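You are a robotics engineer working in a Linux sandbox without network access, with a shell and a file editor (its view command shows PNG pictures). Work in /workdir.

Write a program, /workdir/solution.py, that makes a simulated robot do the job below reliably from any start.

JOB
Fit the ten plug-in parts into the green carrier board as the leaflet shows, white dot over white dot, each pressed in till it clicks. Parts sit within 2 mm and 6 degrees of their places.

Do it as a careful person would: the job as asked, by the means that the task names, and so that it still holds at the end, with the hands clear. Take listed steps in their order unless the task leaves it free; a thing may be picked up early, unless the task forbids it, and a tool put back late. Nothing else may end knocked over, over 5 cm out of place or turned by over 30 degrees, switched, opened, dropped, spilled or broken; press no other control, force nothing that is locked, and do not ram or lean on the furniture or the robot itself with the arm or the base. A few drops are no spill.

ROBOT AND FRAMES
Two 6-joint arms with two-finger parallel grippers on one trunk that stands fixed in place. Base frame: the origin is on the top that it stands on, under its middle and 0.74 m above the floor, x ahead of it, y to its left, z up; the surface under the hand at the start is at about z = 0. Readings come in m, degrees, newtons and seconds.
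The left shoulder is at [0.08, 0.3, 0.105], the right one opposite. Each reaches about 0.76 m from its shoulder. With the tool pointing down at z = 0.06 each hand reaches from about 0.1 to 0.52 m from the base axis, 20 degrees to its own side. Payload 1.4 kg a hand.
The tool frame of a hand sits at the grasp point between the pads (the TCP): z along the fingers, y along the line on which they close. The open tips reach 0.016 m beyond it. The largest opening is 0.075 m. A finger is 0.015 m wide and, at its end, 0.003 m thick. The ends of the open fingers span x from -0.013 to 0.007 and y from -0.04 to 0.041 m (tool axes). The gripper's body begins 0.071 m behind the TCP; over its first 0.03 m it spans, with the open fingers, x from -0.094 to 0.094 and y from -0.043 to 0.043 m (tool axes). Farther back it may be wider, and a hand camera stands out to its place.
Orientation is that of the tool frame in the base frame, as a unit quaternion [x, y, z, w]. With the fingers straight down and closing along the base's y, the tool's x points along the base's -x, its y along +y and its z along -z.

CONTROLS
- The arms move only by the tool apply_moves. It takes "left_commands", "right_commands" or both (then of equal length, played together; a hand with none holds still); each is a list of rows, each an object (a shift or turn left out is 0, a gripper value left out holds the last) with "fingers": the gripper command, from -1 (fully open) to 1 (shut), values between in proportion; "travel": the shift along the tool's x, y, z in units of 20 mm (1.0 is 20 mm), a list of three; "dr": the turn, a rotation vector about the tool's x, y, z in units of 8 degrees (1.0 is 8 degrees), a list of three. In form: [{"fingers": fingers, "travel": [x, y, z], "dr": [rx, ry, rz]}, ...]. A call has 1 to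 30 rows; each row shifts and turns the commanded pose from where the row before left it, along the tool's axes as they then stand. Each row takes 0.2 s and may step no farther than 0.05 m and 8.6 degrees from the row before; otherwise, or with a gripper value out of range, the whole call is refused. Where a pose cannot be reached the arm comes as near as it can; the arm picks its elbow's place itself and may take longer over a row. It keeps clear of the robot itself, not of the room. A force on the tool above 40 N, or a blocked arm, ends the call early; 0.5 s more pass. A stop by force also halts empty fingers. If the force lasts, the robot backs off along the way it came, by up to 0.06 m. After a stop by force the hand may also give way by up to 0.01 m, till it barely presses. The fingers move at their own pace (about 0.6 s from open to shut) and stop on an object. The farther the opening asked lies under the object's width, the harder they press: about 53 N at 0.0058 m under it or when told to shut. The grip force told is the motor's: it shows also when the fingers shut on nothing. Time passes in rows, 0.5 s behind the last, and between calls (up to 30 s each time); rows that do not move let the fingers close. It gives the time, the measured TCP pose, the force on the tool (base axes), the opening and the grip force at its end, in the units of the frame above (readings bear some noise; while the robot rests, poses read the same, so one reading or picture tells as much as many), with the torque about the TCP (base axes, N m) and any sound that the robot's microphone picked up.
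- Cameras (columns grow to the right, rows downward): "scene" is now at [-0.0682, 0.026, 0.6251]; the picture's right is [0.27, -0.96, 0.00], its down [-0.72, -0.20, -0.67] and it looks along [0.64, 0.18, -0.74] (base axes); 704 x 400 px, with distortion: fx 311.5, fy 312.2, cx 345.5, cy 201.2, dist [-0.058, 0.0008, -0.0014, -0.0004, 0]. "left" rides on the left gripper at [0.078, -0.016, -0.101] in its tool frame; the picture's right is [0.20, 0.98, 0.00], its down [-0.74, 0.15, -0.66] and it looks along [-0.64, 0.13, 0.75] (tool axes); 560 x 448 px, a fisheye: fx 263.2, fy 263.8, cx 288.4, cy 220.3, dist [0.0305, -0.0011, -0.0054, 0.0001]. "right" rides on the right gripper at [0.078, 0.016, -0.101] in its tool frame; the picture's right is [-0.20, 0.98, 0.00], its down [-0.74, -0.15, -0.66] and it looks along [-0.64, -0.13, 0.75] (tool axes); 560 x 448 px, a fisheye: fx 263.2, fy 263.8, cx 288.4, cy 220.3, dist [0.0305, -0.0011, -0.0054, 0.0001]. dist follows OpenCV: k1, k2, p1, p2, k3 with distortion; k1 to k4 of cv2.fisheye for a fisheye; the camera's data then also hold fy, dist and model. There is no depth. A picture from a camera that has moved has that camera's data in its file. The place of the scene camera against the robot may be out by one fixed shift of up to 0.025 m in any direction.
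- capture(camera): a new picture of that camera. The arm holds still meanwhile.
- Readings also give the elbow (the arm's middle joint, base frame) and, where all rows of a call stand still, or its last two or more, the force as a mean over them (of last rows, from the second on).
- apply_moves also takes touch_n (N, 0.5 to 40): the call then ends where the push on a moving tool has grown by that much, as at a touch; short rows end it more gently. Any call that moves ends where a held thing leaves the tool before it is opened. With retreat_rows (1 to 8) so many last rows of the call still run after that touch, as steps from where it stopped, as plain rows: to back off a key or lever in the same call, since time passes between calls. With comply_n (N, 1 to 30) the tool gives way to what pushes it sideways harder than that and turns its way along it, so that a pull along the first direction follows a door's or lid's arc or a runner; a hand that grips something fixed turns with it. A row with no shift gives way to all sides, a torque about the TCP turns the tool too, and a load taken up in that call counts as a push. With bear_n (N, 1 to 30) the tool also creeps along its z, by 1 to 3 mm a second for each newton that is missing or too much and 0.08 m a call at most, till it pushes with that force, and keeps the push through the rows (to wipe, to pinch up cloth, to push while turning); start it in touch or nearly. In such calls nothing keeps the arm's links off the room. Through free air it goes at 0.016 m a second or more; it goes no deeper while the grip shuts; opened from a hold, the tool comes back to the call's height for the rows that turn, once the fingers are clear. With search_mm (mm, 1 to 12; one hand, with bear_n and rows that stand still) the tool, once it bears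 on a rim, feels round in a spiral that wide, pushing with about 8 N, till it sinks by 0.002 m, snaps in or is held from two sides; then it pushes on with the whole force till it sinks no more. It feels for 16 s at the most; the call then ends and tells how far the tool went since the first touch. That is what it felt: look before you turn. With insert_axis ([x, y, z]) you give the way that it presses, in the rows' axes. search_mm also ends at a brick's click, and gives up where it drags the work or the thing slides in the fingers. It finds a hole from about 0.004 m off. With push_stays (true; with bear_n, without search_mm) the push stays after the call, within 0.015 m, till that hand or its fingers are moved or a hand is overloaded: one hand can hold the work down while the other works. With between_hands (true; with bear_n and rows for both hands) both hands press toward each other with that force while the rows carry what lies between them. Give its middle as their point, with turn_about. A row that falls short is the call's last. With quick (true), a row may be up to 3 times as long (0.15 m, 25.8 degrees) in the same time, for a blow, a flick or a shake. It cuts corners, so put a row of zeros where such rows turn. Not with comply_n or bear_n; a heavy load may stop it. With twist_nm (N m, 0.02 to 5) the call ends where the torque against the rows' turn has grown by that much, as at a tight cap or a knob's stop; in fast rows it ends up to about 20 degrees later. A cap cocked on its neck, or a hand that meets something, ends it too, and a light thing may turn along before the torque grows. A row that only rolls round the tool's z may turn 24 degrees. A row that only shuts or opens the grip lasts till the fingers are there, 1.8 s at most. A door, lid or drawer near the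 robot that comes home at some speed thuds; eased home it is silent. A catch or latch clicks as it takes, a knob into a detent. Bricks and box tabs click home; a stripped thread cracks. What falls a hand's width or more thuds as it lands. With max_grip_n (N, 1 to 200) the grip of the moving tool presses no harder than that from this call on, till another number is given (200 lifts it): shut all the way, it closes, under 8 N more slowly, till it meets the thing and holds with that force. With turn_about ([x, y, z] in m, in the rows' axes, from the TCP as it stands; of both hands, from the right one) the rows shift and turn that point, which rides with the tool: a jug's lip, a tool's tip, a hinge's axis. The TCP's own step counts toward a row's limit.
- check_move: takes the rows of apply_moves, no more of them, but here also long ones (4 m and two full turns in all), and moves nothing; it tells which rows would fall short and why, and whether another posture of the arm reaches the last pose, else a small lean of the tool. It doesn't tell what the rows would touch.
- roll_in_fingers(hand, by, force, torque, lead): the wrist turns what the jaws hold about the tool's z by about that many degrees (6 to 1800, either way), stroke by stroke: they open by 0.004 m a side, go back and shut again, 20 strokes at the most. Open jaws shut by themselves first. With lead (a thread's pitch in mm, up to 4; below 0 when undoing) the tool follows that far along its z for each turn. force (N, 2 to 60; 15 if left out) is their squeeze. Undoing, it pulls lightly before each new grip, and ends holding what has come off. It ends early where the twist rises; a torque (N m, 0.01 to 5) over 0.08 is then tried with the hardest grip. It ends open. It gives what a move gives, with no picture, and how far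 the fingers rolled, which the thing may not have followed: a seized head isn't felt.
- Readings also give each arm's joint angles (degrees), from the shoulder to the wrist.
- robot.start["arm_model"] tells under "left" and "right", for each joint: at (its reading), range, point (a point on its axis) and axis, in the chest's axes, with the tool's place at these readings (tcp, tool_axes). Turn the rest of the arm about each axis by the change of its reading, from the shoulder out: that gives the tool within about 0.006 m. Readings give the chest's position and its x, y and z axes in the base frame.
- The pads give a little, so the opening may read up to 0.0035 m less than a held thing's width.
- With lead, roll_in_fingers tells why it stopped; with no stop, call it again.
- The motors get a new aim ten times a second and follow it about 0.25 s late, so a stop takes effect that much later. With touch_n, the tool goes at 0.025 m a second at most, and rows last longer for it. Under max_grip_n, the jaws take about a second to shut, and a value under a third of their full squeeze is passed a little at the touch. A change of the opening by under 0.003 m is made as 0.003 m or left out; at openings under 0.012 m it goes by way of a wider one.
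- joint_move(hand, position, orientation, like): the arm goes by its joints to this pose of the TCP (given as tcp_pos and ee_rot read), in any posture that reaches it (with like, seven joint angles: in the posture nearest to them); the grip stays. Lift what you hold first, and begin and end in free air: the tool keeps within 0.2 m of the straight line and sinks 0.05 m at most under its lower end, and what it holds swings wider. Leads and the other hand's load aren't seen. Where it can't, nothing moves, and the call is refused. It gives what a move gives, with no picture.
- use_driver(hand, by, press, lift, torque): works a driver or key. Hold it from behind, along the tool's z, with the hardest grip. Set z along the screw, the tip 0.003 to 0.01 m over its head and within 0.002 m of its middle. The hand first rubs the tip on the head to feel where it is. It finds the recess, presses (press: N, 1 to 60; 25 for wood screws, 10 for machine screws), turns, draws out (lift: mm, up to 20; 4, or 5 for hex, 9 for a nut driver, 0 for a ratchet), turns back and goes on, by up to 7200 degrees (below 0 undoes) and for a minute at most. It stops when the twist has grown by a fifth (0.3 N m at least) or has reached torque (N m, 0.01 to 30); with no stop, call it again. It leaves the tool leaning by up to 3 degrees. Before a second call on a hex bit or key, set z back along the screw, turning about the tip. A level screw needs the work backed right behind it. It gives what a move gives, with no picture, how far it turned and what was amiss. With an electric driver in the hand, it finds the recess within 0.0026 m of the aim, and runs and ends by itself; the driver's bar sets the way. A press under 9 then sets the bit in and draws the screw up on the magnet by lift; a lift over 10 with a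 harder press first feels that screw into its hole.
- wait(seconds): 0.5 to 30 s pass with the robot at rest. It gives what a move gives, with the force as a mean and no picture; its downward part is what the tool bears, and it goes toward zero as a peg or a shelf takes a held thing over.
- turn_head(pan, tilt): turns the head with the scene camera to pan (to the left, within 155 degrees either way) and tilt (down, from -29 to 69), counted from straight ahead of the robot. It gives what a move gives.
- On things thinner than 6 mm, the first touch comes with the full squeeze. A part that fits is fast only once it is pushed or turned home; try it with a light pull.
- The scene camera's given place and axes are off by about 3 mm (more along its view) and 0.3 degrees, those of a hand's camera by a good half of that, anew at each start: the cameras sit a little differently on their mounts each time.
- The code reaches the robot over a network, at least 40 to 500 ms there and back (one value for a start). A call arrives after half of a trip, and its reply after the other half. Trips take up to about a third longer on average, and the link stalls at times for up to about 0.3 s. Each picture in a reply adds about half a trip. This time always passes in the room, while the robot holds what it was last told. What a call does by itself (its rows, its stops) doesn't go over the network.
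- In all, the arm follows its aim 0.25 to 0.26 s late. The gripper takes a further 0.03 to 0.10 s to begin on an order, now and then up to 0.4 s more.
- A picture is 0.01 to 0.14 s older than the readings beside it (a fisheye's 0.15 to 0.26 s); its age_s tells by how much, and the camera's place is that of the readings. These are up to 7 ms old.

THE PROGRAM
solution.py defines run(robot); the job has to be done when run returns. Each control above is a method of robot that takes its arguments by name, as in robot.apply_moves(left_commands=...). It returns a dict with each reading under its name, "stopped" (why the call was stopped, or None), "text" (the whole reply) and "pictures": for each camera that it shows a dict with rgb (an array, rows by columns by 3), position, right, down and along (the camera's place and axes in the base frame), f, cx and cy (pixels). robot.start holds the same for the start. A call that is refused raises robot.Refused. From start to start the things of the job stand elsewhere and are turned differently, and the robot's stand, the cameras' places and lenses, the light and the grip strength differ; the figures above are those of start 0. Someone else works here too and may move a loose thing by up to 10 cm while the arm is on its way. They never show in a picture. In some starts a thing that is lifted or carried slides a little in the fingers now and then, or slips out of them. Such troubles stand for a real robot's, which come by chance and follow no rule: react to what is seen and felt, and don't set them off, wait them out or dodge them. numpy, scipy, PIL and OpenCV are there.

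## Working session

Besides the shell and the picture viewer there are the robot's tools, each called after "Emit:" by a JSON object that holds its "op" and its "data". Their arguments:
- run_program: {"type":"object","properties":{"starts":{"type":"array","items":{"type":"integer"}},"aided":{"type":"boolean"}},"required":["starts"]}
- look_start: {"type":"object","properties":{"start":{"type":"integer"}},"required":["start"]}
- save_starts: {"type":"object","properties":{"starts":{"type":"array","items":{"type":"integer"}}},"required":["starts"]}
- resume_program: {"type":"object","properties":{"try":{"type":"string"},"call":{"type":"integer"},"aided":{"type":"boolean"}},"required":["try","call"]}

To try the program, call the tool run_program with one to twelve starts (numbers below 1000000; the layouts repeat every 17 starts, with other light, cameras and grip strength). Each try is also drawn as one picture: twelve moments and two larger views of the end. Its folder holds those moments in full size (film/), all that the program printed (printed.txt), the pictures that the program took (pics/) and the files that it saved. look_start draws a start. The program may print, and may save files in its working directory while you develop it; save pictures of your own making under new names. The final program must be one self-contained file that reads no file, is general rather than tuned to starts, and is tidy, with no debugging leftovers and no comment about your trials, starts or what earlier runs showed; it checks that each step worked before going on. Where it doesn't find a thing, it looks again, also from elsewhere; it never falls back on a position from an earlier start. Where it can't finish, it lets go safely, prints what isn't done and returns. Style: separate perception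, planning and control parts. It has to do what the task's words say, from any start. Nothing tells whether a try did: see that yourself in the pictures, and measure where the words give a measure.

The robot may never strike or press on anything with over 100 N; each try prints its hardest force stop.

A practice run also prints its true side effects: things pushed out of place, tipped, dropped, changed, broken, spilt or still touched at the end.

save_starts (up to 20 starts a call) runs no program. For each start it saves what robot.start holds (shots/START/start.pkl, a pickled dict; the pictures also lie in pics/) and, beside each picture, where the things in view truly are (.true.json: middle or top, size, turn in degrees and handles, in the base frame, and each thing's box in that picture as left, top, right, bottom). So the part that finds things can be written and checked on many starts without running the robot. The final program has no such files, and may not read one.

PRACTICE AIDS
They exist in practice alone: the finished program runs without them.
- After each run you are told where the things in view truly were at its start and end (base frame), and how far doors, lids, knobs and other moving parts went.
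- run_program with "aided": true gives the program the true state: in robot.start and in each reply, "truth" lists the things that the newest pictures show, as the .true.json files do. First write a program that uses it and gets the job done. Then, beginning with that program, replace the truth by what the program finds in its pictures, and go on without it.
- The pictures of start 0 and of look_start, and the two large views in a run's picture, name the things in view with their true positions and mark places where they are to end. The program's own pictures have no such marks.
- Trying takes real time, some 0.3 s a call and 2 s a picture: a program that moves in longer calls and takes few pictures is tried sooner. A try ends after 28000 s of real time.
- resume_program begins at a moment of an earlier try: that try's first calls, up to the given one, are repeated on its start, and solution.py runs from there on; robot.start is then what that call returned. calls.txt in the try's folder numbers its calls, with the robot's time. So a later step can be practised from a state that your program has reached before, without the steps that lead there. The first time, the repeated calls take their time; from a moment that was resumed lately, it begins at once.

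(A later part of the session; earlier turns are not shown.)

```bash
cd /workdir && cat src/d_views.py src/d_z_finding.py
```

```text
Fit = namedtuple("Fit", "pose agreement information")
NO_FIT = Fit(None, 0.0, None)


def belief(pose, axes, shifts_mm, turns_deg):
    """The information matrix for a pose's twist, from its spreads along and about some axes."""
    turn = np.kron(np.eye(2), axes[:3, :3].T @ pose[:3, :3])
    return turn.T @ np.diag(np.r_[np.multiply(shifts_mm, MM), rad(turns_deg)] ** -2.0) @ turn


class View:
    """A picture with the place of its camera, the pixels that may be used and what is known to stand in it."""

    def __init__(self, picture, camera, usable, props=()):
        self.picture, self.camera, self.usable, self.props = picture, camera, usable, list(props)
        self._grounds = {}
        self.light = self._table_colour()

    def _meet(self, rays, height):
        rays = rays @ self.camera[:3, :3].T
        return place_of(self.camera) + rays * (height - self.camera[Z, 3]) / np.minimum(rays[..., Z:], -1e-3)

    def point_at(self, pixel, height):
        return self._meet(self.picture.rays(pixel), height)

    def ground(self, height=0.0, step=1):
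        """For each pixel, the point of a level plane that it shows."""
        if (height, step) not in self._grounds:
            self._grounds[height, step] = self._meet(self.picture.ray_table(1)[::step, ::step], height)
        return self._grounds[height, step]

    def _table_colour(self):
        """The commonest light, warm colour in the work area."""
        chosen = self.usable[::3, ::3] & in_work_area(self.ground(step=3))
        colours = self.picture.rgb[::3, ::3][chosen if chosen.sum() > 200 else self.usable[::3, ::3]]
        warmth = np.log((colours[:, :2] + 0.02) / (colours[:, 1:] + 0.02))
        warm = (np.abs(warmth - (0.12, 0.22)) < (0.17, 0.16)).all(1) & (colours[:, 1] > 0.2)
        return np.median(colours[warm] if warm.sum() > 50 else colours, 0)

    @cached_property
    def contrast(self):
        """For each pixel, its colour as a multiple of the table's colour round about."""
        smooth, table = blur(self.picture.rgb, 0.7) + 0.02, self.light + 0.02
        for tint, darkest, sigma in ((0.16, 0.35, 6), (0.1, 0.7, 3)):
            weight = (table_like(smooth / table, tint, darkest) & self.usable).astype(np.float32)
            weight = cv2.erode(weight, np.ones((3, 3)))[::4, ::4, None].repeat(3, -1)
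            known = blur(smooth[::4, ::4] * weight, sigma) + 1e-3 * (self.light + 0.02)
            table = cv2.resize(known / (blur(weight, sigma) + 1e-3), self.picture.size)
        return smooth / table

    @cached_property
    def bare(self):
        """Which pixels show the bare table."""
        return table_like(self.contrast, 0.13, 0.55) & self.usable

    def pixels(self, points):
        return self.picture.project(carry(inv(self.camera), points))

    def sees(self, points):
        """Which of the points fall on usable pixels."""
        local = carry(inv(self.camera), points)
        pixels = np.round(self.picture.project(local)).astype(int)
        inside = (local[..., 2] > 0.01) & ((pixels >= 0) & (pixels < self.picture.size)).all(-1)
        pixels[~inside] = 0
        return inside & self.usable[pixels[..., 1], pixels[..., 0]]

    def shows_bare(self, point, hidden):
        """Whether the table is plainly empty where a thing should be."""
        if not self.sees(point[None])[0] or norm(point - place_of(self.camera)) > 2.2 * self.camera[Z, 3]:
            return False
        col, row = self.pixels(point).round().astype(int)
        return (self.bare & ~hidden)[max(row - 2, 0):row + 3, max(col - 2, 0):col + 3].all()

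    def draw(self, model, pose, others=(), fine=2, margin=12):
        """A drawing of the model, with all else that is known, in a window round it; None if it is out of sight."""
        back = inv(self.camera)
        window = self.picture.window(carry(back @ pose, model.outline), margin)
        if min(window[2] - window[0], window[3] - window[1]) < margin + 4:
            return None
        items = [(m, back @ p) for m, p in [(model, pose), *others, *self.props]]
        return Drawing(self.picture, items, window, fine)

    def fit(self, model, pose, prior, sigmas, others=(), riders=()):
        """Pulls a model onto the picture, coarse to fine. The prior holds it to where it began; riders move with it."""
        anchor, back = pose, inv(self.camera)
        for sigma in sigmas:
            company = [*others, *((rider, pose @ place) for rider, place in riders)]
            drawing = self.draw(model, pose, company, fine=1 if sigma > 2.2 else 2 if sigma > 0.8 else 3)
            if drawing is None:
                return NO_FIT
            usable, colours = self.usable[drawing.pixels], drawing.expected * self.light
            if sigma < 2:
                colours = drawing.seen_colours(usable, colours, 3)
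            match = Match(drawing, 0, back @ pose, colours, usable, sigma)
            if match.count < 20:
                return NO_FIT
            for _ in range(12):
                information, pull = match.normal_equations(back @ pose)
                step = np.linalg.solve(information + prior, pull - prior @ twist_between(anchor, pose))
                pose = nudge(pose, step)
                if norm(step[:3]) < 0.02 * MM:
                    break
        return Fit(pose, match.agreement(back @ pose), information)


def table_like(contrast, tint, darkest):
    logs = np.log(contrast)
    return ((np.hypot(logs[..., 0] - logs[..., 1], logs[..., 2] - logs[..., 1]) < tint)
            & (contrast[..., 1] > darkest) & (contrast[..., 1] < 1.6))


def in_work_area(points):
    return (points[..., 0] > -0.02) & (points[..., 0] < 0.62) & (np.abs(points[..., 1]) < 0.7)


def hand_view(data, arm, joints, opening):
    picture, tool, opening = Picture(data), arm.true_pose(joints), round(max(opening, 0) / MM, 1)
    bulk = Drawing(picture, [(gripper_bulk(round(opening)), inv(arm.mount))], (0, 0, *picture.size), 1)
    return View(picture, tool @ arm.mount, picture.valid & ~grow(bulk.cover(0) > 0, 3), [(finger_model(opening), tool)])


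def fit_fingers(view, others):
    """Where the camera sits on the gripper, going by the fingers in its picture."""
    (model, tool), = view.props
    fit = View(view.picture, view.camera, view.usable).fit(
        model, tool, belief(tool, tool, [2] * 3, [0.03] * 3), (3, 2, 1.2, 0.8), others)
    return NO_FIT if fit.pose is None else fit._replace(pose=inv(fit.pose) @ view.camera)


def fit_board(view, guess, doubt, others=(), riders=()):
    """The board in a hand's view, if it lies within doubt (m) of the guess."""
    model, loose = board_model(), belief(guess, guess, [30] * 3, [6] * 3)
    if doubt > 0.008:
        steps = np.arange(-int(doubt / 0.014), int(doubt / 0.014) + 1) * 0.014
        best = NO_FIT
        for x, y in sorted(itertools.product(steps, steps), key=norm):
            best = max(best, view.fit(model, shift(x, y, 0) @ guess, loose, (9, 6, 4, 2.5), others, riders), key=agreement_of)
            if best.agreement > 0.72:
                break
        guess = best.pose
    fit = NO_FIT if guess is None else view.fit(model, guess, loose, (4, 2.5, 1.9, 1.5, 1, 1), others, riders)
    return fit if fit.agreement > 0.62 else NO_FIT


def facing_camera(view, point):
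    """A frame with its z along the line of sight to a point."""
    along = unit(point - place_of(view.camera))
    right = unit(np.cross(view.camera[:3, Y], along))
    return frame(np.array([right, np.cross(along, right), along]).T)


def fit_held(view, model, tool, held, others=(), depth_mm=0.05):
    """A held part's pose in the tool's frame. It keeps its turn and its distance unless it has plainly slid."""
    def attempt(guess, shifts_mm, pitch_deg):
        pose = tool @ guess
        prior = (belief(pose, facing_camera(view, place_of(pose)), shifts_mm, [np.inf] * 3)
                 + belief(pose, tool, [np.inf, 0.5, np.inf], [0.05, pitch_deg, 0.05]))
        return view.fit(model, pose, prior, (3, 2, 1.2, 0.7), others)

    best = steady = attempt(held, (2, 2, depth_mm), 0.05)
    for x, z, pitch in itertools.product((0, -0.005, 0.005), (0, 0.004), rad([0, -15, 15])):
        slid = attempt(spin(Y, pitch, (x, 0, TIP + z)) @ shift(0, 0, -TIP) @ held, (4, 4, 2), 6)
        if slid.agreement > max(best.agreement, steady.agreement + 0.05):
            best = slid
        if best.agreement > 0.7:
            break
    return best._replace(pose=inv(tool) @ best.pose) if best.agreement > 0.55 else NO_FIT


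def agreement_of(fit):
    return fit.agreement


class Calibration:
    """Finds the board's place and the arms' joint errors together, from the hands' views of the board."""

    def __init__(self, arms, board):
        self.arms, self.first_board, self.board = arms, board, board
        self.sightings = {arm: [] for arm in arms}
        self.state = np.zeros(3 + 12 * len(arms))
        self.spread = np.r_[0.02, 0.02, rad(0.5), np.tile(np.r_[rad([2.5] * 6), [1.0 * MM] * 3, rad([0.15] * 3)], len(arms))]

    def add(self, arm, joints, board_in_camera):
        self.sightings[arm].append((joints, inv(board_in_camera)))
        self.solve()

    def solve(self):
        self.state = least_squares(self._errors, self.state, x_scale=self.spread, loss="soft_l1", max_nfev=10).x
        self._errors(self.state)

    def _errors(self, state):
        self.board = nudge(self.first_board, np.r_[state[:2], 0, 0, 0, state[2]])
        errors = [state / self.spread]
        for arm, values in zip(self.arms, state[3:].reshape(-1, 12)):
            arm.joint_errors, arm.tool_error = values[:6], nudge(np.eye(4), values[6:])
            if self.sightings[arm]:
                joints, cameras = map(np.array, zip(*self.sightings[arm]))
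                twists = twist_between(arm.true_pose(joints), self.board @ cameras @ inv(arm.mount))
                errors.append((twists / np.r_[[0.7 * MM] * 3, [rad(0.2)] * 3]).ravel())
        return np.concatenate(errors)
# =============================================================================
# PERCEPTION: finding the board, the leaflet and the parts
# =============================================================================

Sighting = namedtuple("Sighting", "kind pose score")
LEAFLET_WIDTH, LEAFLET_LEAN = 0.42, rad(27)


def find_board(view):
    """The board in a scene view, wherever and however it lies."""
    tint, ground = view.picture.rgb / view.light, view.ground(BOARD_HEIGHT)
    green = (tint[..., 1] > 1.6 * tint[..., 0]) & (tint[..., 1] > 1.2 * tint[..., 2]) & in_work_area(ground) & view.usable
    count, labels, stats, _ = cv2.connectedComponentsWithStats(grow(green, 2).astype(np.uint8))
    best = NO_FIT
    for label in 1 + np.argsort(-stats[1:, cv2.CC_STAT_AREA])[:3]:
        middle, size, angle = cv2.minAreaRect(ground[green & (labels == label)][:, :2].astype(np.float32))
        if not 0.1 < max(size) < 0.3:
            continue
        turns = sorted(rad(angle + np.arange(0, 360, 90)), key=np.sin)
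        for turn, (x, y) in itertools.product(turns, sorted(itertools.product((0, -0.015, 0.015), repeat=2), key=norm)):
            guess = spin(Z, turn, (middle[0] + x, middle[1] + y, BOARD_HEIGHT))
            fit = view.fit(board_model(), guess, belief(guess, guess, [30, 30, 15], [0.5, 0.5, 8]), (4, 3, 2, 1, 0.6))
            best = max(best, fit, key=agreement_of)
            if best.agreement > 0.75:
                return best
    return best if best.agreement > 0.6 else NO_FIT


def find_leaflet(views):
    """The leaflet's frame, at the middle of its lower edge, where paper meets table; None if it isn't seen."""
    cell, best, best_score = 0.004, None, 0.4
    ahead, across = np.meshgrid(np.arange(0.25, 0.66, cell), np.arange(-0.8, 0.8, cell), indexing="ij")
    papers = []
    for view in views:
        tint = (blur(view.picture.rgb, 0.7) + 0.02) / (view.light + 0.02)
        papers.append(np.clip(np.log(tint[..., 2] / tint[..., 0]) / 0.14, 0, 1) * (tint[..., 1] > 0.6))
    for yaw in rad(np.arange(-30, 31, 1.5)):
        points = carry(spin(Z, yaw), np.stack([ahead, across, 0 * ahead], -1))
        seen = [view.sees(points).astype(np.float32) for view in views]
        paper = sum(s * cv2.remap(p, view.pixels(points).astype(np.float32), None, cv2.INTER_LINEAR)
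                    for view, p, s in zip(views, papers, seen))

        def strip(width, rows, cols=0):
            mean = [cv2.blur(image, (round(width / cell), 3)) for image in (paper, sum(seen))]
            return np.roll((mean[0] + 0.05) / (mean[1] + 0.1), (-rows, -round(cols / cell)), (0, 1))

        beyond = LEAFLET_WIDTH / 2 + 0.02
        score = strip(LEAFLET_WIDTH, 2) - strip(LEAFLET_WIDTH, -2) - 0.15 * (strip(0.03, 2, beyond) + strip(0.03, 2, -beyond))
        score[~in_work_area(points)] = 0
        at = np.unravel_index(score[3:-3].argmax(), score[3:-3].shape)
        if score[3:-3][at] > best_score:
            best, best_score = spin(Z, yaw, points[3:-3][at]) @ spin(Y, LEAFLET_LEAN), score[3:-3][at]
    return best


def outline_mask(view, blocks=(), rods=()):
    """The pixels that some blocks and rods cover."""
    mask, back = np.zeros(view.usable.shape, np.uint8), inv(view.camera)
    cube = np.array([p for p in itertools.product((-1, -0.5, 0, 0.5, 1), repeat=3) if 1 in np.abs(p)])
    for pose, half in blocks:
        points = carry(back, np.maximum(carry(pose, cube * half), (-np.inf, -np.inf, 0)))
        points = points[points[:, Z] > 0.25 * norm(points, axis=1)]
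        if len(points) > 2:
            cv2.fillConvexPoly(mask, cv2.convexHull(view.picture.project(points).round().astype(np.int32)), 1)
    for a, b, radius in rods:
        for point in carry(back, span(a, b, 0.015)):
            if point[Z] > max(0.4 * norm(point), 0.12):
                size = view.picture.focal[0] * radius / (norm(point) if view.picture.fisheye else point[Z])
                cv2.circle(mask, tuple(int(v) for v in view.picture.project(point)), int(size), 1, -1)
    return mask > 0


class Blob:
    """A patch that isn't table, to be explained by one of the parts."""

    SLIDE = 8

    def __init__(self, view, mask, open_ground):
        self.view, self.mask = view, mask
        self.middle = view.ground(0.01)[mask].mean(0)
        self.pixel_size = norm(self.middle - place_of(view.camera)) / view.picture.focal[0]
        self.whole = open_ground[grow(mask, 2)].mean() > 0.97
        self._open = np.pad(open_ground.astype(np.float32), self.SLIDE)
        seen = (np.sqrt(view.contrast) - 1) * (grow(mask, 3) & open_ground)[..., None]
        self._seen = np.pad(seen.astype(np.float32), ((self.SLIDE,) * 2,) * 2 + ((0, 0),))
        self._energy = (seen ** 2).sum()

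    def explain(self, kind, pose, slide=True):
        """The share of the patch's contrast that a part explains, slid to where it does so best."""
        model, view = part_model(kind), self.view
        window = view.picture.window(carry(inv(view.camera) @ pose, model.outline), 3)
        left, top, right, bottom = window
        if min(right - left, bottom - top) < 4:
            return Sighting(kind, pose, -1.0)
        drawing = Drawing(view.picture, [(model, inv(view.camera) @ pose)], window, 1 + (self.pixel_size > 1.2 * MM or not slide))
        drawn = np.sqrt(drawing.paint(drawing.expected, 1.2)) - 1
        area = np.s_[top:bottom + 2 * self.SLIDE, left:right + 2 * self.SLIDE]
        gain = (2 * cv2.matchTemplate(self._seen[area], drawn, cv2.TM_CCORR)
                - cv2.matchTemplate(self._open[area], (drawn ** 2).sum(-1), cv2.TM_CCORR))
        row, col = np.unravel_index(gain.argmax(), gain.shape) if slide else (self.SLIDE, self.SLIDE)
        middle = carry(pose, model.middle)
        moved = view.point_at(view.pixels(middle) + (col - self.SLIDE, row - self.SLIDE), middle[Z])
        return Sighting(kind, shift(*(moved - middle)) @ pose, gain[row, col] / self._energy)

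    def sightings(self, kind, face, yaws):
        return sorted((self.explain(kind, spin(Z, yaw, (*self.middle[:2], 0)) @ face) for yaw in yaws), key=lambda s: -s.score)

    def recall(self, kind, pose):
        """A part that rests as it was seen to, where the patch is."""
        model = part_model(kind)
        offset = (self.middle - carry(pose, model.middle))[:2]
        return self.explain(kind, shift(*offset, -carry(pose, model.outline)[:, Z].min()) @ pose)

    def recognise(self, kinds, tumbled=False):
        """The likeliest parts and poses, best first."""
        ways = [(kind, face) for kind in kinds for face in resting_faces(kind)[:6 if tumbled else 1 + (kind in PLUGS)]]
        ways.sort(key=lambda way: -self.sightings(*way, rad(np.arange(0, 360, 51.5)))[0].score)
        found = [s for way in ways[:3] for s in self.sightings(*way, rad(np.arange(0, 360, 15)))]
        return sorted(found, key=lambda s: -s.score)

    def pinpoint(self, sightings, others, expected=()):
        """The best of some sightings once each has been fitted closely. The expected ones are always among them."""
        rivals, results = list(expected), []
        for sighting in sightings:
            if sighting.score > sightings[0].score - 0.2 and all(differ(sighting, rival) for rival in rivals):
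                rivals.append(sighting)
        for kind, pose, _ in rivals[:5]:
            prior = belief(pose, np.eye(4), [10, 10, 1.5], [0.1, 0.1, 10])
            fit = self.view.fit(part_model(kind), pose, prior, (3, 2, 1.2, 0.7), others)
            if fit.pose is not None:
                score = (fit.agreement + self.explain(kind, fit.pose, slide=False).score) / 2
                results.append(Sighting(kind, fit.pose, score - 10 * max(abs(fit.pose[Z, 3] - pose[Z, 3]) - 0.003, 0)))
        self.results = sorted(results, key=lambda s: -s.score)  # DEBUG
        return max(results, key=lambda s: s.score, default=sightings[0]._replace(score=0.0))


def differ(a, b):
    """Whether two sightings would look unlike each other."""
    alike = a.pose @ spin(Z, np.linspace(0, 2 * np.pi, SYMMETRY[a.kind], endpoint=False))
    return a.kind != b.kind or norm(twist_between(alike, b.pose)[:, 3:], axis=1).min() > rad(35)


def find_blobs(view, hidden):
    """The patches of a part's size on the table, outside the hidden pixels."""
    ground, camera = view.ground(0.01), place_of(view.camera)
    open_ground = view.usable & ~hidden & in_work_area(ground) & (norm(ground - camera, axis=-1) < 2.2 * camera[Z])
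    count, labels, stats, centres = cv2.connectedComponentsWithStats((open_ground & ~view.bare).astype(np.uint8))
    blobs = []
    for label in range(1, count):
        pixel_size = norm(view.point_at(centres[label], 0.01) - place_of(view.camera)) / view.picture.focal[0]
        area, extent = stats[label, cv2.CC_STAT_AREA] * pixel_size ** 2, stats[label, 2:4].max() * pixel_size
        if area > 90 * MM ** 2 and extent < 0.11 and view.bare[grow(labels == label, 2) & (labels != label)].mean() > 0.4:
            blobs.append(Blob(view, labels == label, open_ground))
    return blobs
```

```bash
cd /workdir && cat src/e_room.py src/e_z_plans.py
```

```text
# =============================================================================
# PLANNING: what stands where, and how far a hand stays from it
# =============================================================================

Block = namedtuple("Block", "pose half")     # an oriented box: its middle's frame and half its size
Clearance = namedtuple("Clearance", "things robot table")
FAR = 0.05                                   # clearances beyond this are all alike
LINK_RADIUS = 0.045


def block(pose, low, high):
    return Block(pose @ shift(*np.add(low, high) / 2), np.subtract(high, low) / 2)


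ROBOT_RODS = [((0.06, y, 0), (0.06, y, 0.10), 0.055) for y in (-0.3, 0.3)] + [((-0.03, 0, 0), (-0.03, 0, 0.07), 0.062)]
MAST = ((-0.03, 0, 0.07), (-0.09, 0, 0.6), 0.04)
ROBOT_BLOCKS = [block(shift(0.06, y, 0), (-0.042, -0.107, -0.1), (0.042, 0.107, 0.015)) for y in (-0.3, 0.3)]


class Part:
    """A loose part. It is doubtful while it has been seen only in part and from afar."""

    def __init__(self):
        self.kind = self.pose = self.model = None
        self.pixel_size, self.doubtful, self.bad_holds, self.setbacks = np.inf, True, set(), 0

    def see(self, kind, pose, pixel_size=np.inf, doubtful=False):
        if kind == "buzzer" and pose[Z, Z] > 0.99:
            pose = pose @ spin(Z, -heading(pose))
        self.kind, self.pose, self.model = kind, pose, part_model(kind)
        self.pixel_size, self.doubtful = pixel_size, doubtful
        return self

    @property
    def middle(self):
        return carry(self.pose, self.model.middle)


class World:
    """All that is known of the work area."""

    def __init__(self, board, leaflet):
        self.board, self.leaflet = board, leaflet
        self.loose, self.seated, self.false_spots = [], set(), []

    def seat(self, place):
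        return self.board @ seat_on_board(place)

    def riders(self):
        """The seated parts, with their poses on the board."""
        return [(part_model(PLACES[place].kind), seat_on_board(place)) for place in self.seated]

    def fixtures(self):
        return [(board_model(), self.board)] + [(model, self.board @ pose) for model, pose in self.riders()]

    def fixed_blocks(self):
        blocks = [block(self.board, solid.low, solid.high) for solid in board_model().solids[:2]]
        blocks += [block(pose, model.low, model.high) for model, pose in self.fixtures()[1:]]
        return blocks + [block(self.leaflet, (-0.004, -0.215, 0), (0.15, 0.215, 0.305))]

    def blocks(self, but=None, free_place=None):
        """Boxes round everything but one part and the socket that it goes to."""
        blocks = [block(part.pose, part.model.low, part.model.high) for part in self.loose
                  if part is not but and not part.doubtful]
        for place in set(range(len(PLACES))) - self.seated - {free_place}:
            outline = part_model(PLACES[place].kind).high[:2] + SOCKET_WALL * MM
            blocks.append(block(self.seat(place), (*-outline, 0), (*outline, SOCKET_HEIGHT * MM)))
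        return blocks + self.fixed_blocks()


@lru_cache(64)
def gripper_points(opening):
    """Points on the gripper, in the tool's frame (opening in mm)."""
    points = []
    for z in (16.3, 11, 5, -3, -12, -26, -40, -55):
        back, front, outer = (np.interp(-z, (-16.3, 12, 55), v) for v in ((-6.6, -33, -98), (6.6, 13, 22), (3, 8, 26)))
        for x, side, y in itertools.product(span(back, front, 8 if z > -10 else 22), (-1, 1), (0, outer)):
            points.append((x, side * (opening / 2 + (y if x > -50 else y / 2)), z))
    points += itertools.product(span(-95, 28, 35), span(-47, 47, 35), (-70, -100))
    return np.array(points) * MM


def hand_points(arm, opening):
    housing = np.array(list(itertools.product((-14, 0, 14), (-14, 14), (-24, 0)))) * MM
    return np.vstack([gripper_points(2 * round(opening / 2 / MM)), carry(arm.mount, housing),
                      span(place_of(arm.mount), (0, 0, -0.13), 0.025)])


def arm_rods(arm, joints):
    shoulder, elbow, wrist, roll, tool = map(place_of, arm.links(joints + arm.joint_errors))
    return [(shoulder, elbow, LINK_RADIUS), (elbow, wrist, 0.06), (wrist, roll, 0.06), (roll, (roll + 2 * tool) / 3, 0.09)]


def distance_to_blocks(points, blocks):
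    """Each point's distance to the nearest block; below 0 inside one."""
    flat = points.reshape(-1, 3)
    (x, y, z), nearest = flat.T.copy(), np.full(len(flat), 1.0)
    for pose, half in blocks:
        middle, reach = place_of(pose), np.abs(pose[:3, :3]) @ half + FAR + LINK_RADIUS * (half[Z] > 0.1)
        near = np.flatnonzero((np.abs(x - middle[X]) < reach[X]) & (np.abs(y - middle[Y]) < reach[Y])
                              & (z < middle[Z] + reach[Z]))
        outside = np.abs((flat[near] - middle) @ pose[:3, :3]) - half
        nearest[near] = np.minimum(nearest[near], norm(np.maximum(outside, 0), axis=1) + np.minimum(outside.max(1), 0))
    return nearest.reshape(points.shape[:-1])


def distance_to_rod(points, a, b, radius):
    offset, length = points - a, np.subtract(b, a)
    along = np.clip((offset * length).sum(-1) / (length ** 2).sum(-1), 0, 1)
    return norm(offset - along[..., None] * length, axis=-1) - radius


class Room:
    """What one arm has to keep clear of."""

    def __init__(self, arm, blocks, other_arm):
        self.arm, self.blocks, self.rods = arm, blocks, [*ROBOT_RODS, MAST, *other_arm]

    def clearance(self, joints, opening, load=np.zeros((0, 3))):
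        """How far the arm stays from things, the robot's body and the table, at each of some joint angles."""
        shoulder, elbow, wrist, roll, tool = self.arm.links(joints + self.arm.joint_errors)
        hand = carry(tool @ self.arm.tool_error, np.vstack([load, hand_points(self.arm, opening)]))
        motors = np.concatenate([place_of(wrist)[:, None], carry(roll, [(0, 0, 0), (0, 0, 0.045)])], 1)
        points = np.concatenate([hand, motors], 1)
        radii = np.r_[np.zeros(hand.shape[1]), [LINK_RADIUS] * motors.shape[1]]
        rods = self.rods + [(place_of(shoulder)[:, None], place_of(elbow)[:, None], 0.04)]
        body = [distance_to_rod(points[:, ::-2], *rod) - radii[::-2] for rod in rods]
        body += [distance_to_blocks(hand, ROBOT_BLOCKS)]
        return Clearance(np.minimum((distance_to_blocks(points, self.blocks) - radii).min(1), FAR),
                         np.minimum(np.concatenate(body, 1).min(1), FAR), hand[..., Z].min(1))
# =============================================================================
# PLANNING: holds, regrasps and routes
# =============================================================================

Hold = namedtuple("Hold", "tool width plugs cost")   # the tool's pose in the part's frame; fit to plug it in?
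Step = namedtuple("Step", "hand number hold grasp target final")

APPROACH = 0.032                  # the straight way down to a part, a socket or the table
FINGER_ROOM = 0.008               # by how much the jaws open beyond a part's width, at the least
PITCH_RANGE = rad([-35.5, 48.5])  # beyond it the gripper would come too near the table
TURNING_PITCH = rad(38.5)
HALF_TIP = 0.0066


def holds_along(closing, approach, tip, width, plugs, cost):
    """A hold with the camera on either side."""
    return [Hold(frame(np.array([np.cross(y, approach), y, approach]).T, tip - TIP * approach), width * MM, plugs, cost)
            for y in (closing, -closing)]


@lru_cache(None)
def holds_of(kind):
    """The ways to take a part: from above as it stands, and from its sides, to move it or to turn it over."""
    model, axes, holds = part_model(kind), np.eye(3), []
    for angle, width, height, plugs in TOP_GRIPS[kind]:
        closing = spin(Z, rad(angle))[:3, X]
        for lean in rad([0, -18, 18]):
            tip = UP * (height * MM + HALF_TIP * abs(np.sin(lean)))
            approach = np.sin(lean) * np.cross(closing, UP) - np.cos(lean) * UP
            holds += holds_along(closing, approach, tip, width, plugs and not lean, 2 * abs(lean) + 0.3 * (not plugs))
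    for axis, width, middle in SIDE_GRIPS[kind]:
        faces = [sign * axes[other] for other in range(3) if other != axis for sign in (1, -1)]
        for up, lean in itertools.product(faces, [0, -rad(18), rad(18), -TURNING_PITCH, TURNING_PITCH]):
            if up[Z] > 0 and abs(lean) < TURNING_PITCH:
                continue
            approach = np.sin(lean) * np.cross(axes[axis], up) - np.cos(lean) * up
            tip = np.multiply(middle, MM) + 0.004 * approach
            for face in (face for face in faces if -face @ approach > 0.5):
                floor = min(face @ model.low, face @ model.high) + HALF_TIP * norm(np.cross(face, approach))
                tip += face * max(0, floor + 0.002 - face @ tip)
            holds += holds_along(axes[axis], approach, tip, width, False, 3.5 * lean ** 2)
    return holds


def eased(tool):
    """Tool poses with their pitch brought into its range, about the fingertips."""
    pitch = pitch_of(tool)
    return tool @ spin(Y, pitch - np.clip(pitch, *PITCH_RANGE), (0, 0, TIP)) @ shift(0, 0, -TIP)


def shortfall(value, wanted):
    return np.maximum(1 - value / wanted, 0)


def canted(tool, width, side):
    """A tool pose that leans sideways as far as a part of this width allows."""
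    angle = np.arcsin(min(0.005 / width, 0.22))
    lowest = carry(tool, (0, 0, TIP))[Z] - HALF_TIP * abs(tool[Z, X])
    rise = (width / 2 + FINGER_ROOM) * np.sin(angle) - (lowest - 0.001) * (lowest < 0.006)
    return raised(tool @ spin(X, side * angle, (0, 0, TIP)) @ shift(0, 0, -TIP), rise)


def usable(tools):
    """Which tool poses close about level and come from above."""
    return (np.abs(tools[:, Z, Y]) < 0.25) & (np.abs(pitch_of(tools) - PITCH_RANGE.mean()) < rad(55))


def hold_costs(room, hold, tools, spare=0.0):
    """How awkward each of some tool poses is; infinite where it can't be had with room to spare."""
    costs, able = np.full(len(tools), np.inf), np.flatnonzero(usable(tools))
    tools = eased(tools[able])
    joints = room.arm.joints_for(tools)
    margin = np.minimum(limit_margin(joints), limit_margin(room.arm.joints_for(raised(tools, APPROACH))) + rad(2))
    reached = margin > rad(2.5) + 12 * spare
    if reached.any():
        free = room.clearance(joints[reached], hold.width + FINGER_ROOM)
        reach = norm(place_of(tools[reached])[:, :2] - room.arm.foot[:2], axis=1)
        cost = (hold.cost + shortfall(margin[reached], rad(15)) + 3 * shortfall(free.things, 0.02) ** 2
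                + 3 * shortfall(free.robot, 0.04) ** 2 + 10 * np.maximum(np.abs(reach - 0.3) - 0.1, 0))
        clear = (np.minimum(free.things, free.robot) > 0.002 + spare) & (free.table > -0.001)
        costs[able[reached]] = np.where(clear, cost, np.inf)
    return costs


class Journey:
    """The best way for a part into its socket: at once, or set down and taken anew on the way."""

    REGRASP_COST = 2.5

    def __init__(self, world, part, place, rooms):
        self.world, self.part, self.rooms = world, part, rooms
        self.options = [(name, number, hold) for name in rooms for number, hold in enumerate(holds_of(part.kind))]
        self.seats = world.seat(place) @ spin(Z, np.linspace(0, 2 * np.pi, SYMMETRY[part.kind], endpoint=False))
        self.plugging = self._costs(self.seats)
        self.plugging[[not hold.plugs for _, _, hold in self.options]] = np.inf

    def _costs(self, poses, spare=0.0):
        return np.array([hold_costs(self.rooms[name], hold, poses @ hold.tool, spare) for name, _, hold in self.options])

    def _spots(self):
        """Free places on the table between the arms' feet."""
        grid = itertools.product(np.arange(0.12, 0.45, 0.04), np.arange(-0.32, 0.33, 0.04), [0.004])
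        spots = np.array([(*self.part.middle[:2], 0.004)] + list(grid))
        free = distance_to_blocks(spots, self.world.blocks(self.part) + ROBOT_BLOCKS)
        spots = spots[free > norm(self.part.model.high[:2]) + 0.018]
        return spots[spread_out(spots, 24)]

    @cached_property
    def _detours(self):
        """For each option: the cost of going on by way of the table, and where to set the part down."""
        kind, spots = self.part.kind, self._spots()
        faces = [face for face in resting_faces(kind) if face[Z, Z] > 0.9 or self.part.pose[Z, Z] < -0.5
                 or face[Z, :3] @ self.part.pose[Z, :3] > 0.8]
        rests = np.array([spin(Z, yaw, (*spot[:2], 0)) @ face
                          for face in faces for spot in spots for yaw in rad(np.arange(0, 360, 30))])
        costs = self._costs(rests, spare=0.008) + 0.5 * norm(place_of(rests) - self.part.middle, axis=1)
        to_go = self.plugging.min(1)
        for _ in range(4):
            onward = costs + (costs + to_go[:, None]).min(0) + self.REGRASP_COST
            to_go = np.minimum(to_go, onward.min(1))
        return onward.min(1), rests[onward.argmin(1)]

    def _taking(self, name, number, hold):
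        """The cost and the tool's pose for taking the part where it is."""
        tool = self.part.pose @ hold.tool
        if (name, number) in self.part.bad_holds or not usable(tool[None])[0]:
            return np.inf, tool
        tools = np.array([eased(tool)] + [canted(eased(tool), hold.width, side) for side in (-1, 1)])
        costs = hold_costs(self.rooms[name], hold, tools) + (0, 3, 3)
        return costs.min(), tools[costs.argmin()]

    def next_step(self, favour=None):
        """The hold to take now and where it leads, or None. A favoured step is kept if it is nearly as good."""
        taking, grasps = zip(*(self._taking(*option) for option in self.options))
        taking = np.array(taking) - [0.3 * (favour is not None and favour[:2] == option[:2]) for option in self.options]
        direct = self.plugging.min(1)
        if (taking + direct).min() < self.REGRASP_COST + 1:
            detour, rests = np.full(len(direct), np.inf), None
        else:
            detour, rests = self._detours
        total = taking + np.minimum(direct, detour)
        best = total.argmin()
        self.cost = total[best]  # DEBUG
        if not np.isfinite(total[best]):
            return None
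        final = direct[best] <= detour[best]
        return Step(*self.options[best], grasps[best], self.seats[self.plugging[best].argmin()] if final else rests[best], final)


def spread_out(points, count):
    """The indices of some points that lie far apart, beginning with the first."""
    chosen, distance = [], np.full(len(points), np.inf)
    for _ in range(min(count, len(points))):
        chosen.append(distance.argmax())
        distance = np.minimum(distance, norm(points - points[chosen[-1]], axis=1))
    return chosen


def lifted(arm, joints, height):
    """Joint angles with the tool at least so high; it leans outward where the wrist can't keep it as it is."""
    tool = arm.true_pose(joints)
    rise = max(height - tool[Z, 3], 0)
    higher = arm.joints_for(raised(tool, rise))
    if limit_margin(higher) < rad(-5):
        higher = joints - (0, rise / max(norm(place_of(tool)[:2] - arm.foot[:2]), 0.15), 0, 0, 0, 0)
    return within_limits(higher, min(rad(2), max(limit_margin(joints), 0)))


def route(room, start, goal, opening, load=np.zeros((0, 3)), margin=0.016):
    """Joint angles that lead low and clear from one posture to another, or None."""
    arm, best, best_slack = room.arm, None, 0.004 - margin
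    base = max(arm.true_pose(np.array([start, goal]))[:, Z, 3])
    for rise, reach in itertools.product((0, 0.015, 0.035, 0.06), (None, 0.34, 0.26, 0.19)):
        height = min(base, 0.12) + rise
        ends = [lifted(arm, q, height) for q in (start, goal)]
        ways = [arm.posture(q[0], reach, height, q[5]) for q in (start, goal)] if reach else []
        stops = [start, ends[0], *ways, ends[1], goal]
        path = np.vstack([start] + [span(a, b, rad(4))[1:] for a, b in zip(stops, stops[1:]) if norm(a - b) > 1e-3])
        free = room.clearance(path, opening, load)
        free = np.minimum(np.minimum(free.things, free.robot), free.table - 0.012)
        way = np.r_[0, np.cumsum(norm(np.diff(place_of(arm.true_pose(path)), axis=0), axis=1))]
        wanted = np.minimum(np.minimum(free[0] + 0.25 * way, free[-1] + 0.25 * (way[-1] - way)) - 0.002, margin)
        slack = (free - wanted).min()
        if slack >= 0:
            return path[1:]
        if slack > best_slack and free[1:-1].min(initial=FAR) > 0.003:
            best, best_slack = path[1:], slack
    return best


def viewpoints(room, target, distance, margin):
    """Joint angles at which a hand's camera has a point well in view from about some distance, the best first."""
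    arm = room.arm
    ways = itertools.product(rad(np.arange(0, 360, 30)), rad([-35, -18, 0, 22]), rad([8, 22]), (1, 1.25, 1.6, 2.1))
    tools, costs = [], []
    for yaw, pitch, ahead, factor in ways:
        tool = tool_at(target, yaw, pitch)
        tools.append(tool @ shift(*(factor * distance * np.array([np.sin(ahead), 0, -np.cos(ahead)]) - place_of(arm.mount))))
        costs.append(factor + 0.5 * abs(pitch))
    joints, costs = arm.joints_for(np.array(tools)), np.array(costs)
    joints, costs = (values[limit_margin(joints) > rad(4)] for values in (joints, costs))
    if not len(joints):
        return joints, costs
    free = room.clearance(joints, FULL_OPENING)
    order = [i for i in costs.argsort() if min(free.things[i], free.robot[i], free.table[i] - 0.025) > margin]
    return joints[order], costs[order]


class SocketSearch:
    """Where to lower a plug next, going by the spots at which it has stayed on the socket's rim."""

    STEP, CAPTURE = 0.0002, 0.0008

    def __init__(self):
        self.grid = np.moveaxis(np.mgrid[-15:16, -15:16], 0, -1) * self.STEP
        self.misses = []

    def next_offset(self, held):
        chance = (1 + (norm(self.grid, axis=-1) / self.CAPTURE) ** 2) ** -2
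        for tool in self.misses:
            chance *= 1 - 0.8 * np.exp(-(norm(self.grid - place_of(tool @ held)[:2], axis=-1) / self.CAPTURE) ** 4)
        return self.grid.reshape(-1, 2)[blur(chance, 0.0006 / self.STEP).argmax()]

    def rim_height(self, held):
        """How high the plug seems to have stood on the rim."""
        return max(place_of(tool @ held)[Z] for tool in self.misses)
```

```bash
cd /workdir && cat src/f_control.py
```

```text
# =============================================================================
# CONTROL: moving one arm
# =============================================================================

JOINT_LAG = rad([0.25, 0.7, 0.4, 0.6, 0.55, 0.45])   # how far friction keeps a moving joint behind its aim
JOINT_SAG = rad([0.03, 0, 0.2, 0, 0, 0])
SWING, SHOULDER, ELBOW, ROLL = 0, 1, 2, 5
ROW_SHIFT, ROW_TURN = 0.02, rad(8)                   # the units of a row
LONGEST_CALL = 30


class Setback(Exception):
    """A step hasn't worked out. The job goes on from what is seen afterwards."""


def rows_through(poses):
    twists = twist_between(np.array(poses[:-1]), np.array(poses[1:]))
    return [{"travel": (twist[:3] / ROW_SHIFT).tolist(), "dr": (twist[3:] / ROW_TURN).tolist()} for twist in twists]


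def steps_between(a, b, pace):
    distance, angle = gap_between(a, b)
    count = max(1, int(np.ceil(max(distance / pace, angle / rad(7.5)))))
    return [blend(a, b, i / count) for i in range(1, count + 1)]


class Hand:
    """Moves one arm. It keeps track of the commanded pose, since rows are steps from there."""

    def __init__(self, robot, name):
        self.robot, self.name, self.arm = robot, name, Arm(name)
        self.take(robot.start)
        self.aim, self.aim_known = self.arm.read_pose(self.joints), False
        self.clicks, self.calibrated, self.parked = 0, False, False

    def take(self, reply):
        """Takes in a reply's readings; the TCP's place refines the rounded joint angles."""
        self.reply, self.opening = reply, reply[f"{self.name}_width"]
        q = np.delete(rad(reply[f"{self.name}_joint angles"]), 2)
        place = place_of(self.arm.read_pose(q))
        slopes = (place_of(self.arm.read_pose(q + 1e-5 * np.eye(6))) - place).T / 1e-5
        self.joints = q + slopes.T @ np.linalg.solve(slopes @ slopes.T + 0.02 * np.eye(3), reply[f"{self.name}_tcp_pos"] - place)

    @property
    def pose(self):
        return self.arm.true_pose(self.joints)

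    def view(self):
        data = self.robot.capture(camera=self.name)["pictures"][self.name]
        view = hand_view(data, self.arm, self.joints, self.opening)
        keep(self, view)  # DEBUG
        return view

    def call(self, rows, **options):
        """Plays rows; it is a setback if they don't all run."""
        self.take(self.robot.apply_moves(**{f"{self.name}_commands": rows}, **options))
        text = self.reply["text"]
        self.parked, self.clicks = False, self.clicks + bool(re.search(r"heard:.*(snap|click)", text))
        trouble = self.reply["stopped"] or ("out of reach" in text and "a pose is out of reach")
        if trouble or "bear_n" in options:
            self.aim, self.aim_known = self.arm.read_pose(self.joints), False
        said(self, rows, options)  # DEBUG
        if trouble:
            raise Setback(trouble)

    def sync(self):
        """Sets the commanded pose afresh; it strays from the reckoned one over many rows. Only for free air."""
        self.aim = self.arm.read_pose(within_limits(self.joints - JOINT_SAG, rad(0.5)))
        self.take(self.robot.joint_move(hand=self.name, position=place_of(self.aim).tolist(),
                                        orientation=Rotation.from_matrix(self.aim[:3, :3]).as_quat().tolist()))
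        self.aim_known = True

    def _aims(self, path):
        """Commanded poses for a path of joint angles, each joint leading by what friction will take off."""
        aims, last = [self.aim], self.joints
        for q in path:
            moving = np.abs(q - last) > rad(0.12)
            lead = np.where(moving, np.sign(q - last), 0) * JOINT_LAG
            aims += steps_between(aims[-1], self.arm.read_pose(within_limits(q + lead - JOINT_SAG, rad(0.1))), 0.035)
            last = np.where(moving, q, last)
        return aims + aims[-1:]

    def _play(self, aims, opening=None):
        for first in range(0, len(aims) - 1, LONGEST_CALL):
            rows = rows_through(aims[first:first + LONGEST_CALL + 1])
            if opening is not None:
                rows[0]["fingers"] = 1 - 2 * opening / FULL_OPENING
            self.aim = aims[first + len(rows)]
            self.call(rows)

    def follow(self, path, opening=None):
        self._play(self._aims(path), opening)
        went(self, path)  # DEBUG

    def can_follow(self, path):
        """Asks the robot whether it would get all the way."""
        aims = self._aims(path)
        rows = rows_through([aims[i] for i in np.unique(np.linspace(0, len(aims) - 1, LONGEST_CALL).round().astype(int))])
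        text = self.robot.check_move(**{f"{self.name}_commands": rows})["text"]
        if "fall short" in text: note("   check:", text[:300])  # DEBUG
        return "fall short" not in text

    def line(self, start, goal):
        path = self.arm.joints_for(np.array(steps_between(start, goal, 0.012)))
        if np.isnan(path).any():
            raise Setback("a pose is out of reach")
        return path

    def glide(self, goal, opening=None):
        """Takes the tool straight to a true pose."""
        self.follow(self.line(self.pose, goal), opening)

    def settle(self, goal, tolerance, tries=4):
        """Glides to a pose, and again while friction keeps the tool off it. Tells how far off it is."""
        for _ in range(tries):
            self.glide(goal)
            distance, angle = gap_between(goal, self.pose)
            if distance < tolerance and angle < 12 * tolerance:
                break
        return distance

    # ---- the last millimetres: each joint is moved by itself, while friction holds the others still

    def _turn_joints(self, turns):
        aim = self.arm.read_pose(self.joints - JOINT_SAG + turns)
        self._play([self.aim, *steps_between(self.aim, aim, 0.004)])

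    def _turns_to(self, goal, point):
        """The joints' turns that take a point of the tool to its place at a goal, and how fast each moves it."""
        now = carry(self.pose, point)
        rates = (carry(self.arm.true_pose(self.joints + 1e-5 * np.eye(6)), [point])[:, 0] - now).T / 1e-5
        turns, roll = np.zeros(6), self.arm.side * twist_between(self.pose, goal)[5]
        turns[ROLL] = roll * (abs(roll) > rad(0.5))
        turns[:3] = np.linalg.solve(rates[:, :3], carry(goal, point) - now - rates @ turns)
        return turns, rates

    def poise(self, goal, point, height):
        """Brings a point of the tool to where the shoulder alone will lower it by some height onto its goal."""
        urge, last = np.zeros(6), np.zeros(6)
        for _ in range(8):
            turns, rates = self._turns_to(goal, point)
            turns[SHOULDER] += height / rates[Z, SHOULDER]
            sideways = norm(rates - np.outer(rates[:, SHOULDER] / rates[Z, SHOULDER], rates[Z]), axis=0)
            wrong = np.abs(turns) * sideways > 0.0004
            wrong[SHOULDER], wrong[ROLL] = abs(turns[SHOULDER] * rates[Z, SHOULDER]) > 0.6 * height, turns[ROLL] != 0
            poised(self, turns * sideways, turns[SHOULDER] * rates[Z, SHOULDER], wrong)  # DEBUG
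            if not wrong.any():
                return
            way = np.sign(turns) * wrong
            urge, last = np.where(way == last, urge + 0.25, 0.55), way
            self._turn_joints(wrong * turns + way * urge * JOINT_LAG)

    def lower(self, goal, point, beyond):
        """Turns the shoulder alone, as if to take a point of the tool some way beyond its goal."""
        turns, rates = self._turns_to(goal, point)
        self._turn_joints(np.eye(6)[SHOULDER] * (turns - beyond / rates[Z, SHOULDER] + JOINT_LAG))

    # ---- simple acts

    def rise(self, height):
        """Takes the tool up, leaning it outward if need be."""
        top = self.pose[Z, 3]
        self.follow([lifted(self.arm, self.joints, z) for z in span(top, top + height, 0.012)[1:]])

    def set_opening(self, opening):
        self.call([{"fingers": 1 - 2 * min(opening / FULL_OPENING, 1)}])

    def bear(self, force, rows):
        """Pushes straight down with a force."""
        self.call([{}] * rows, bear_n=force, insert_axis=(-self.pose[Z, :3]).tolist())
```

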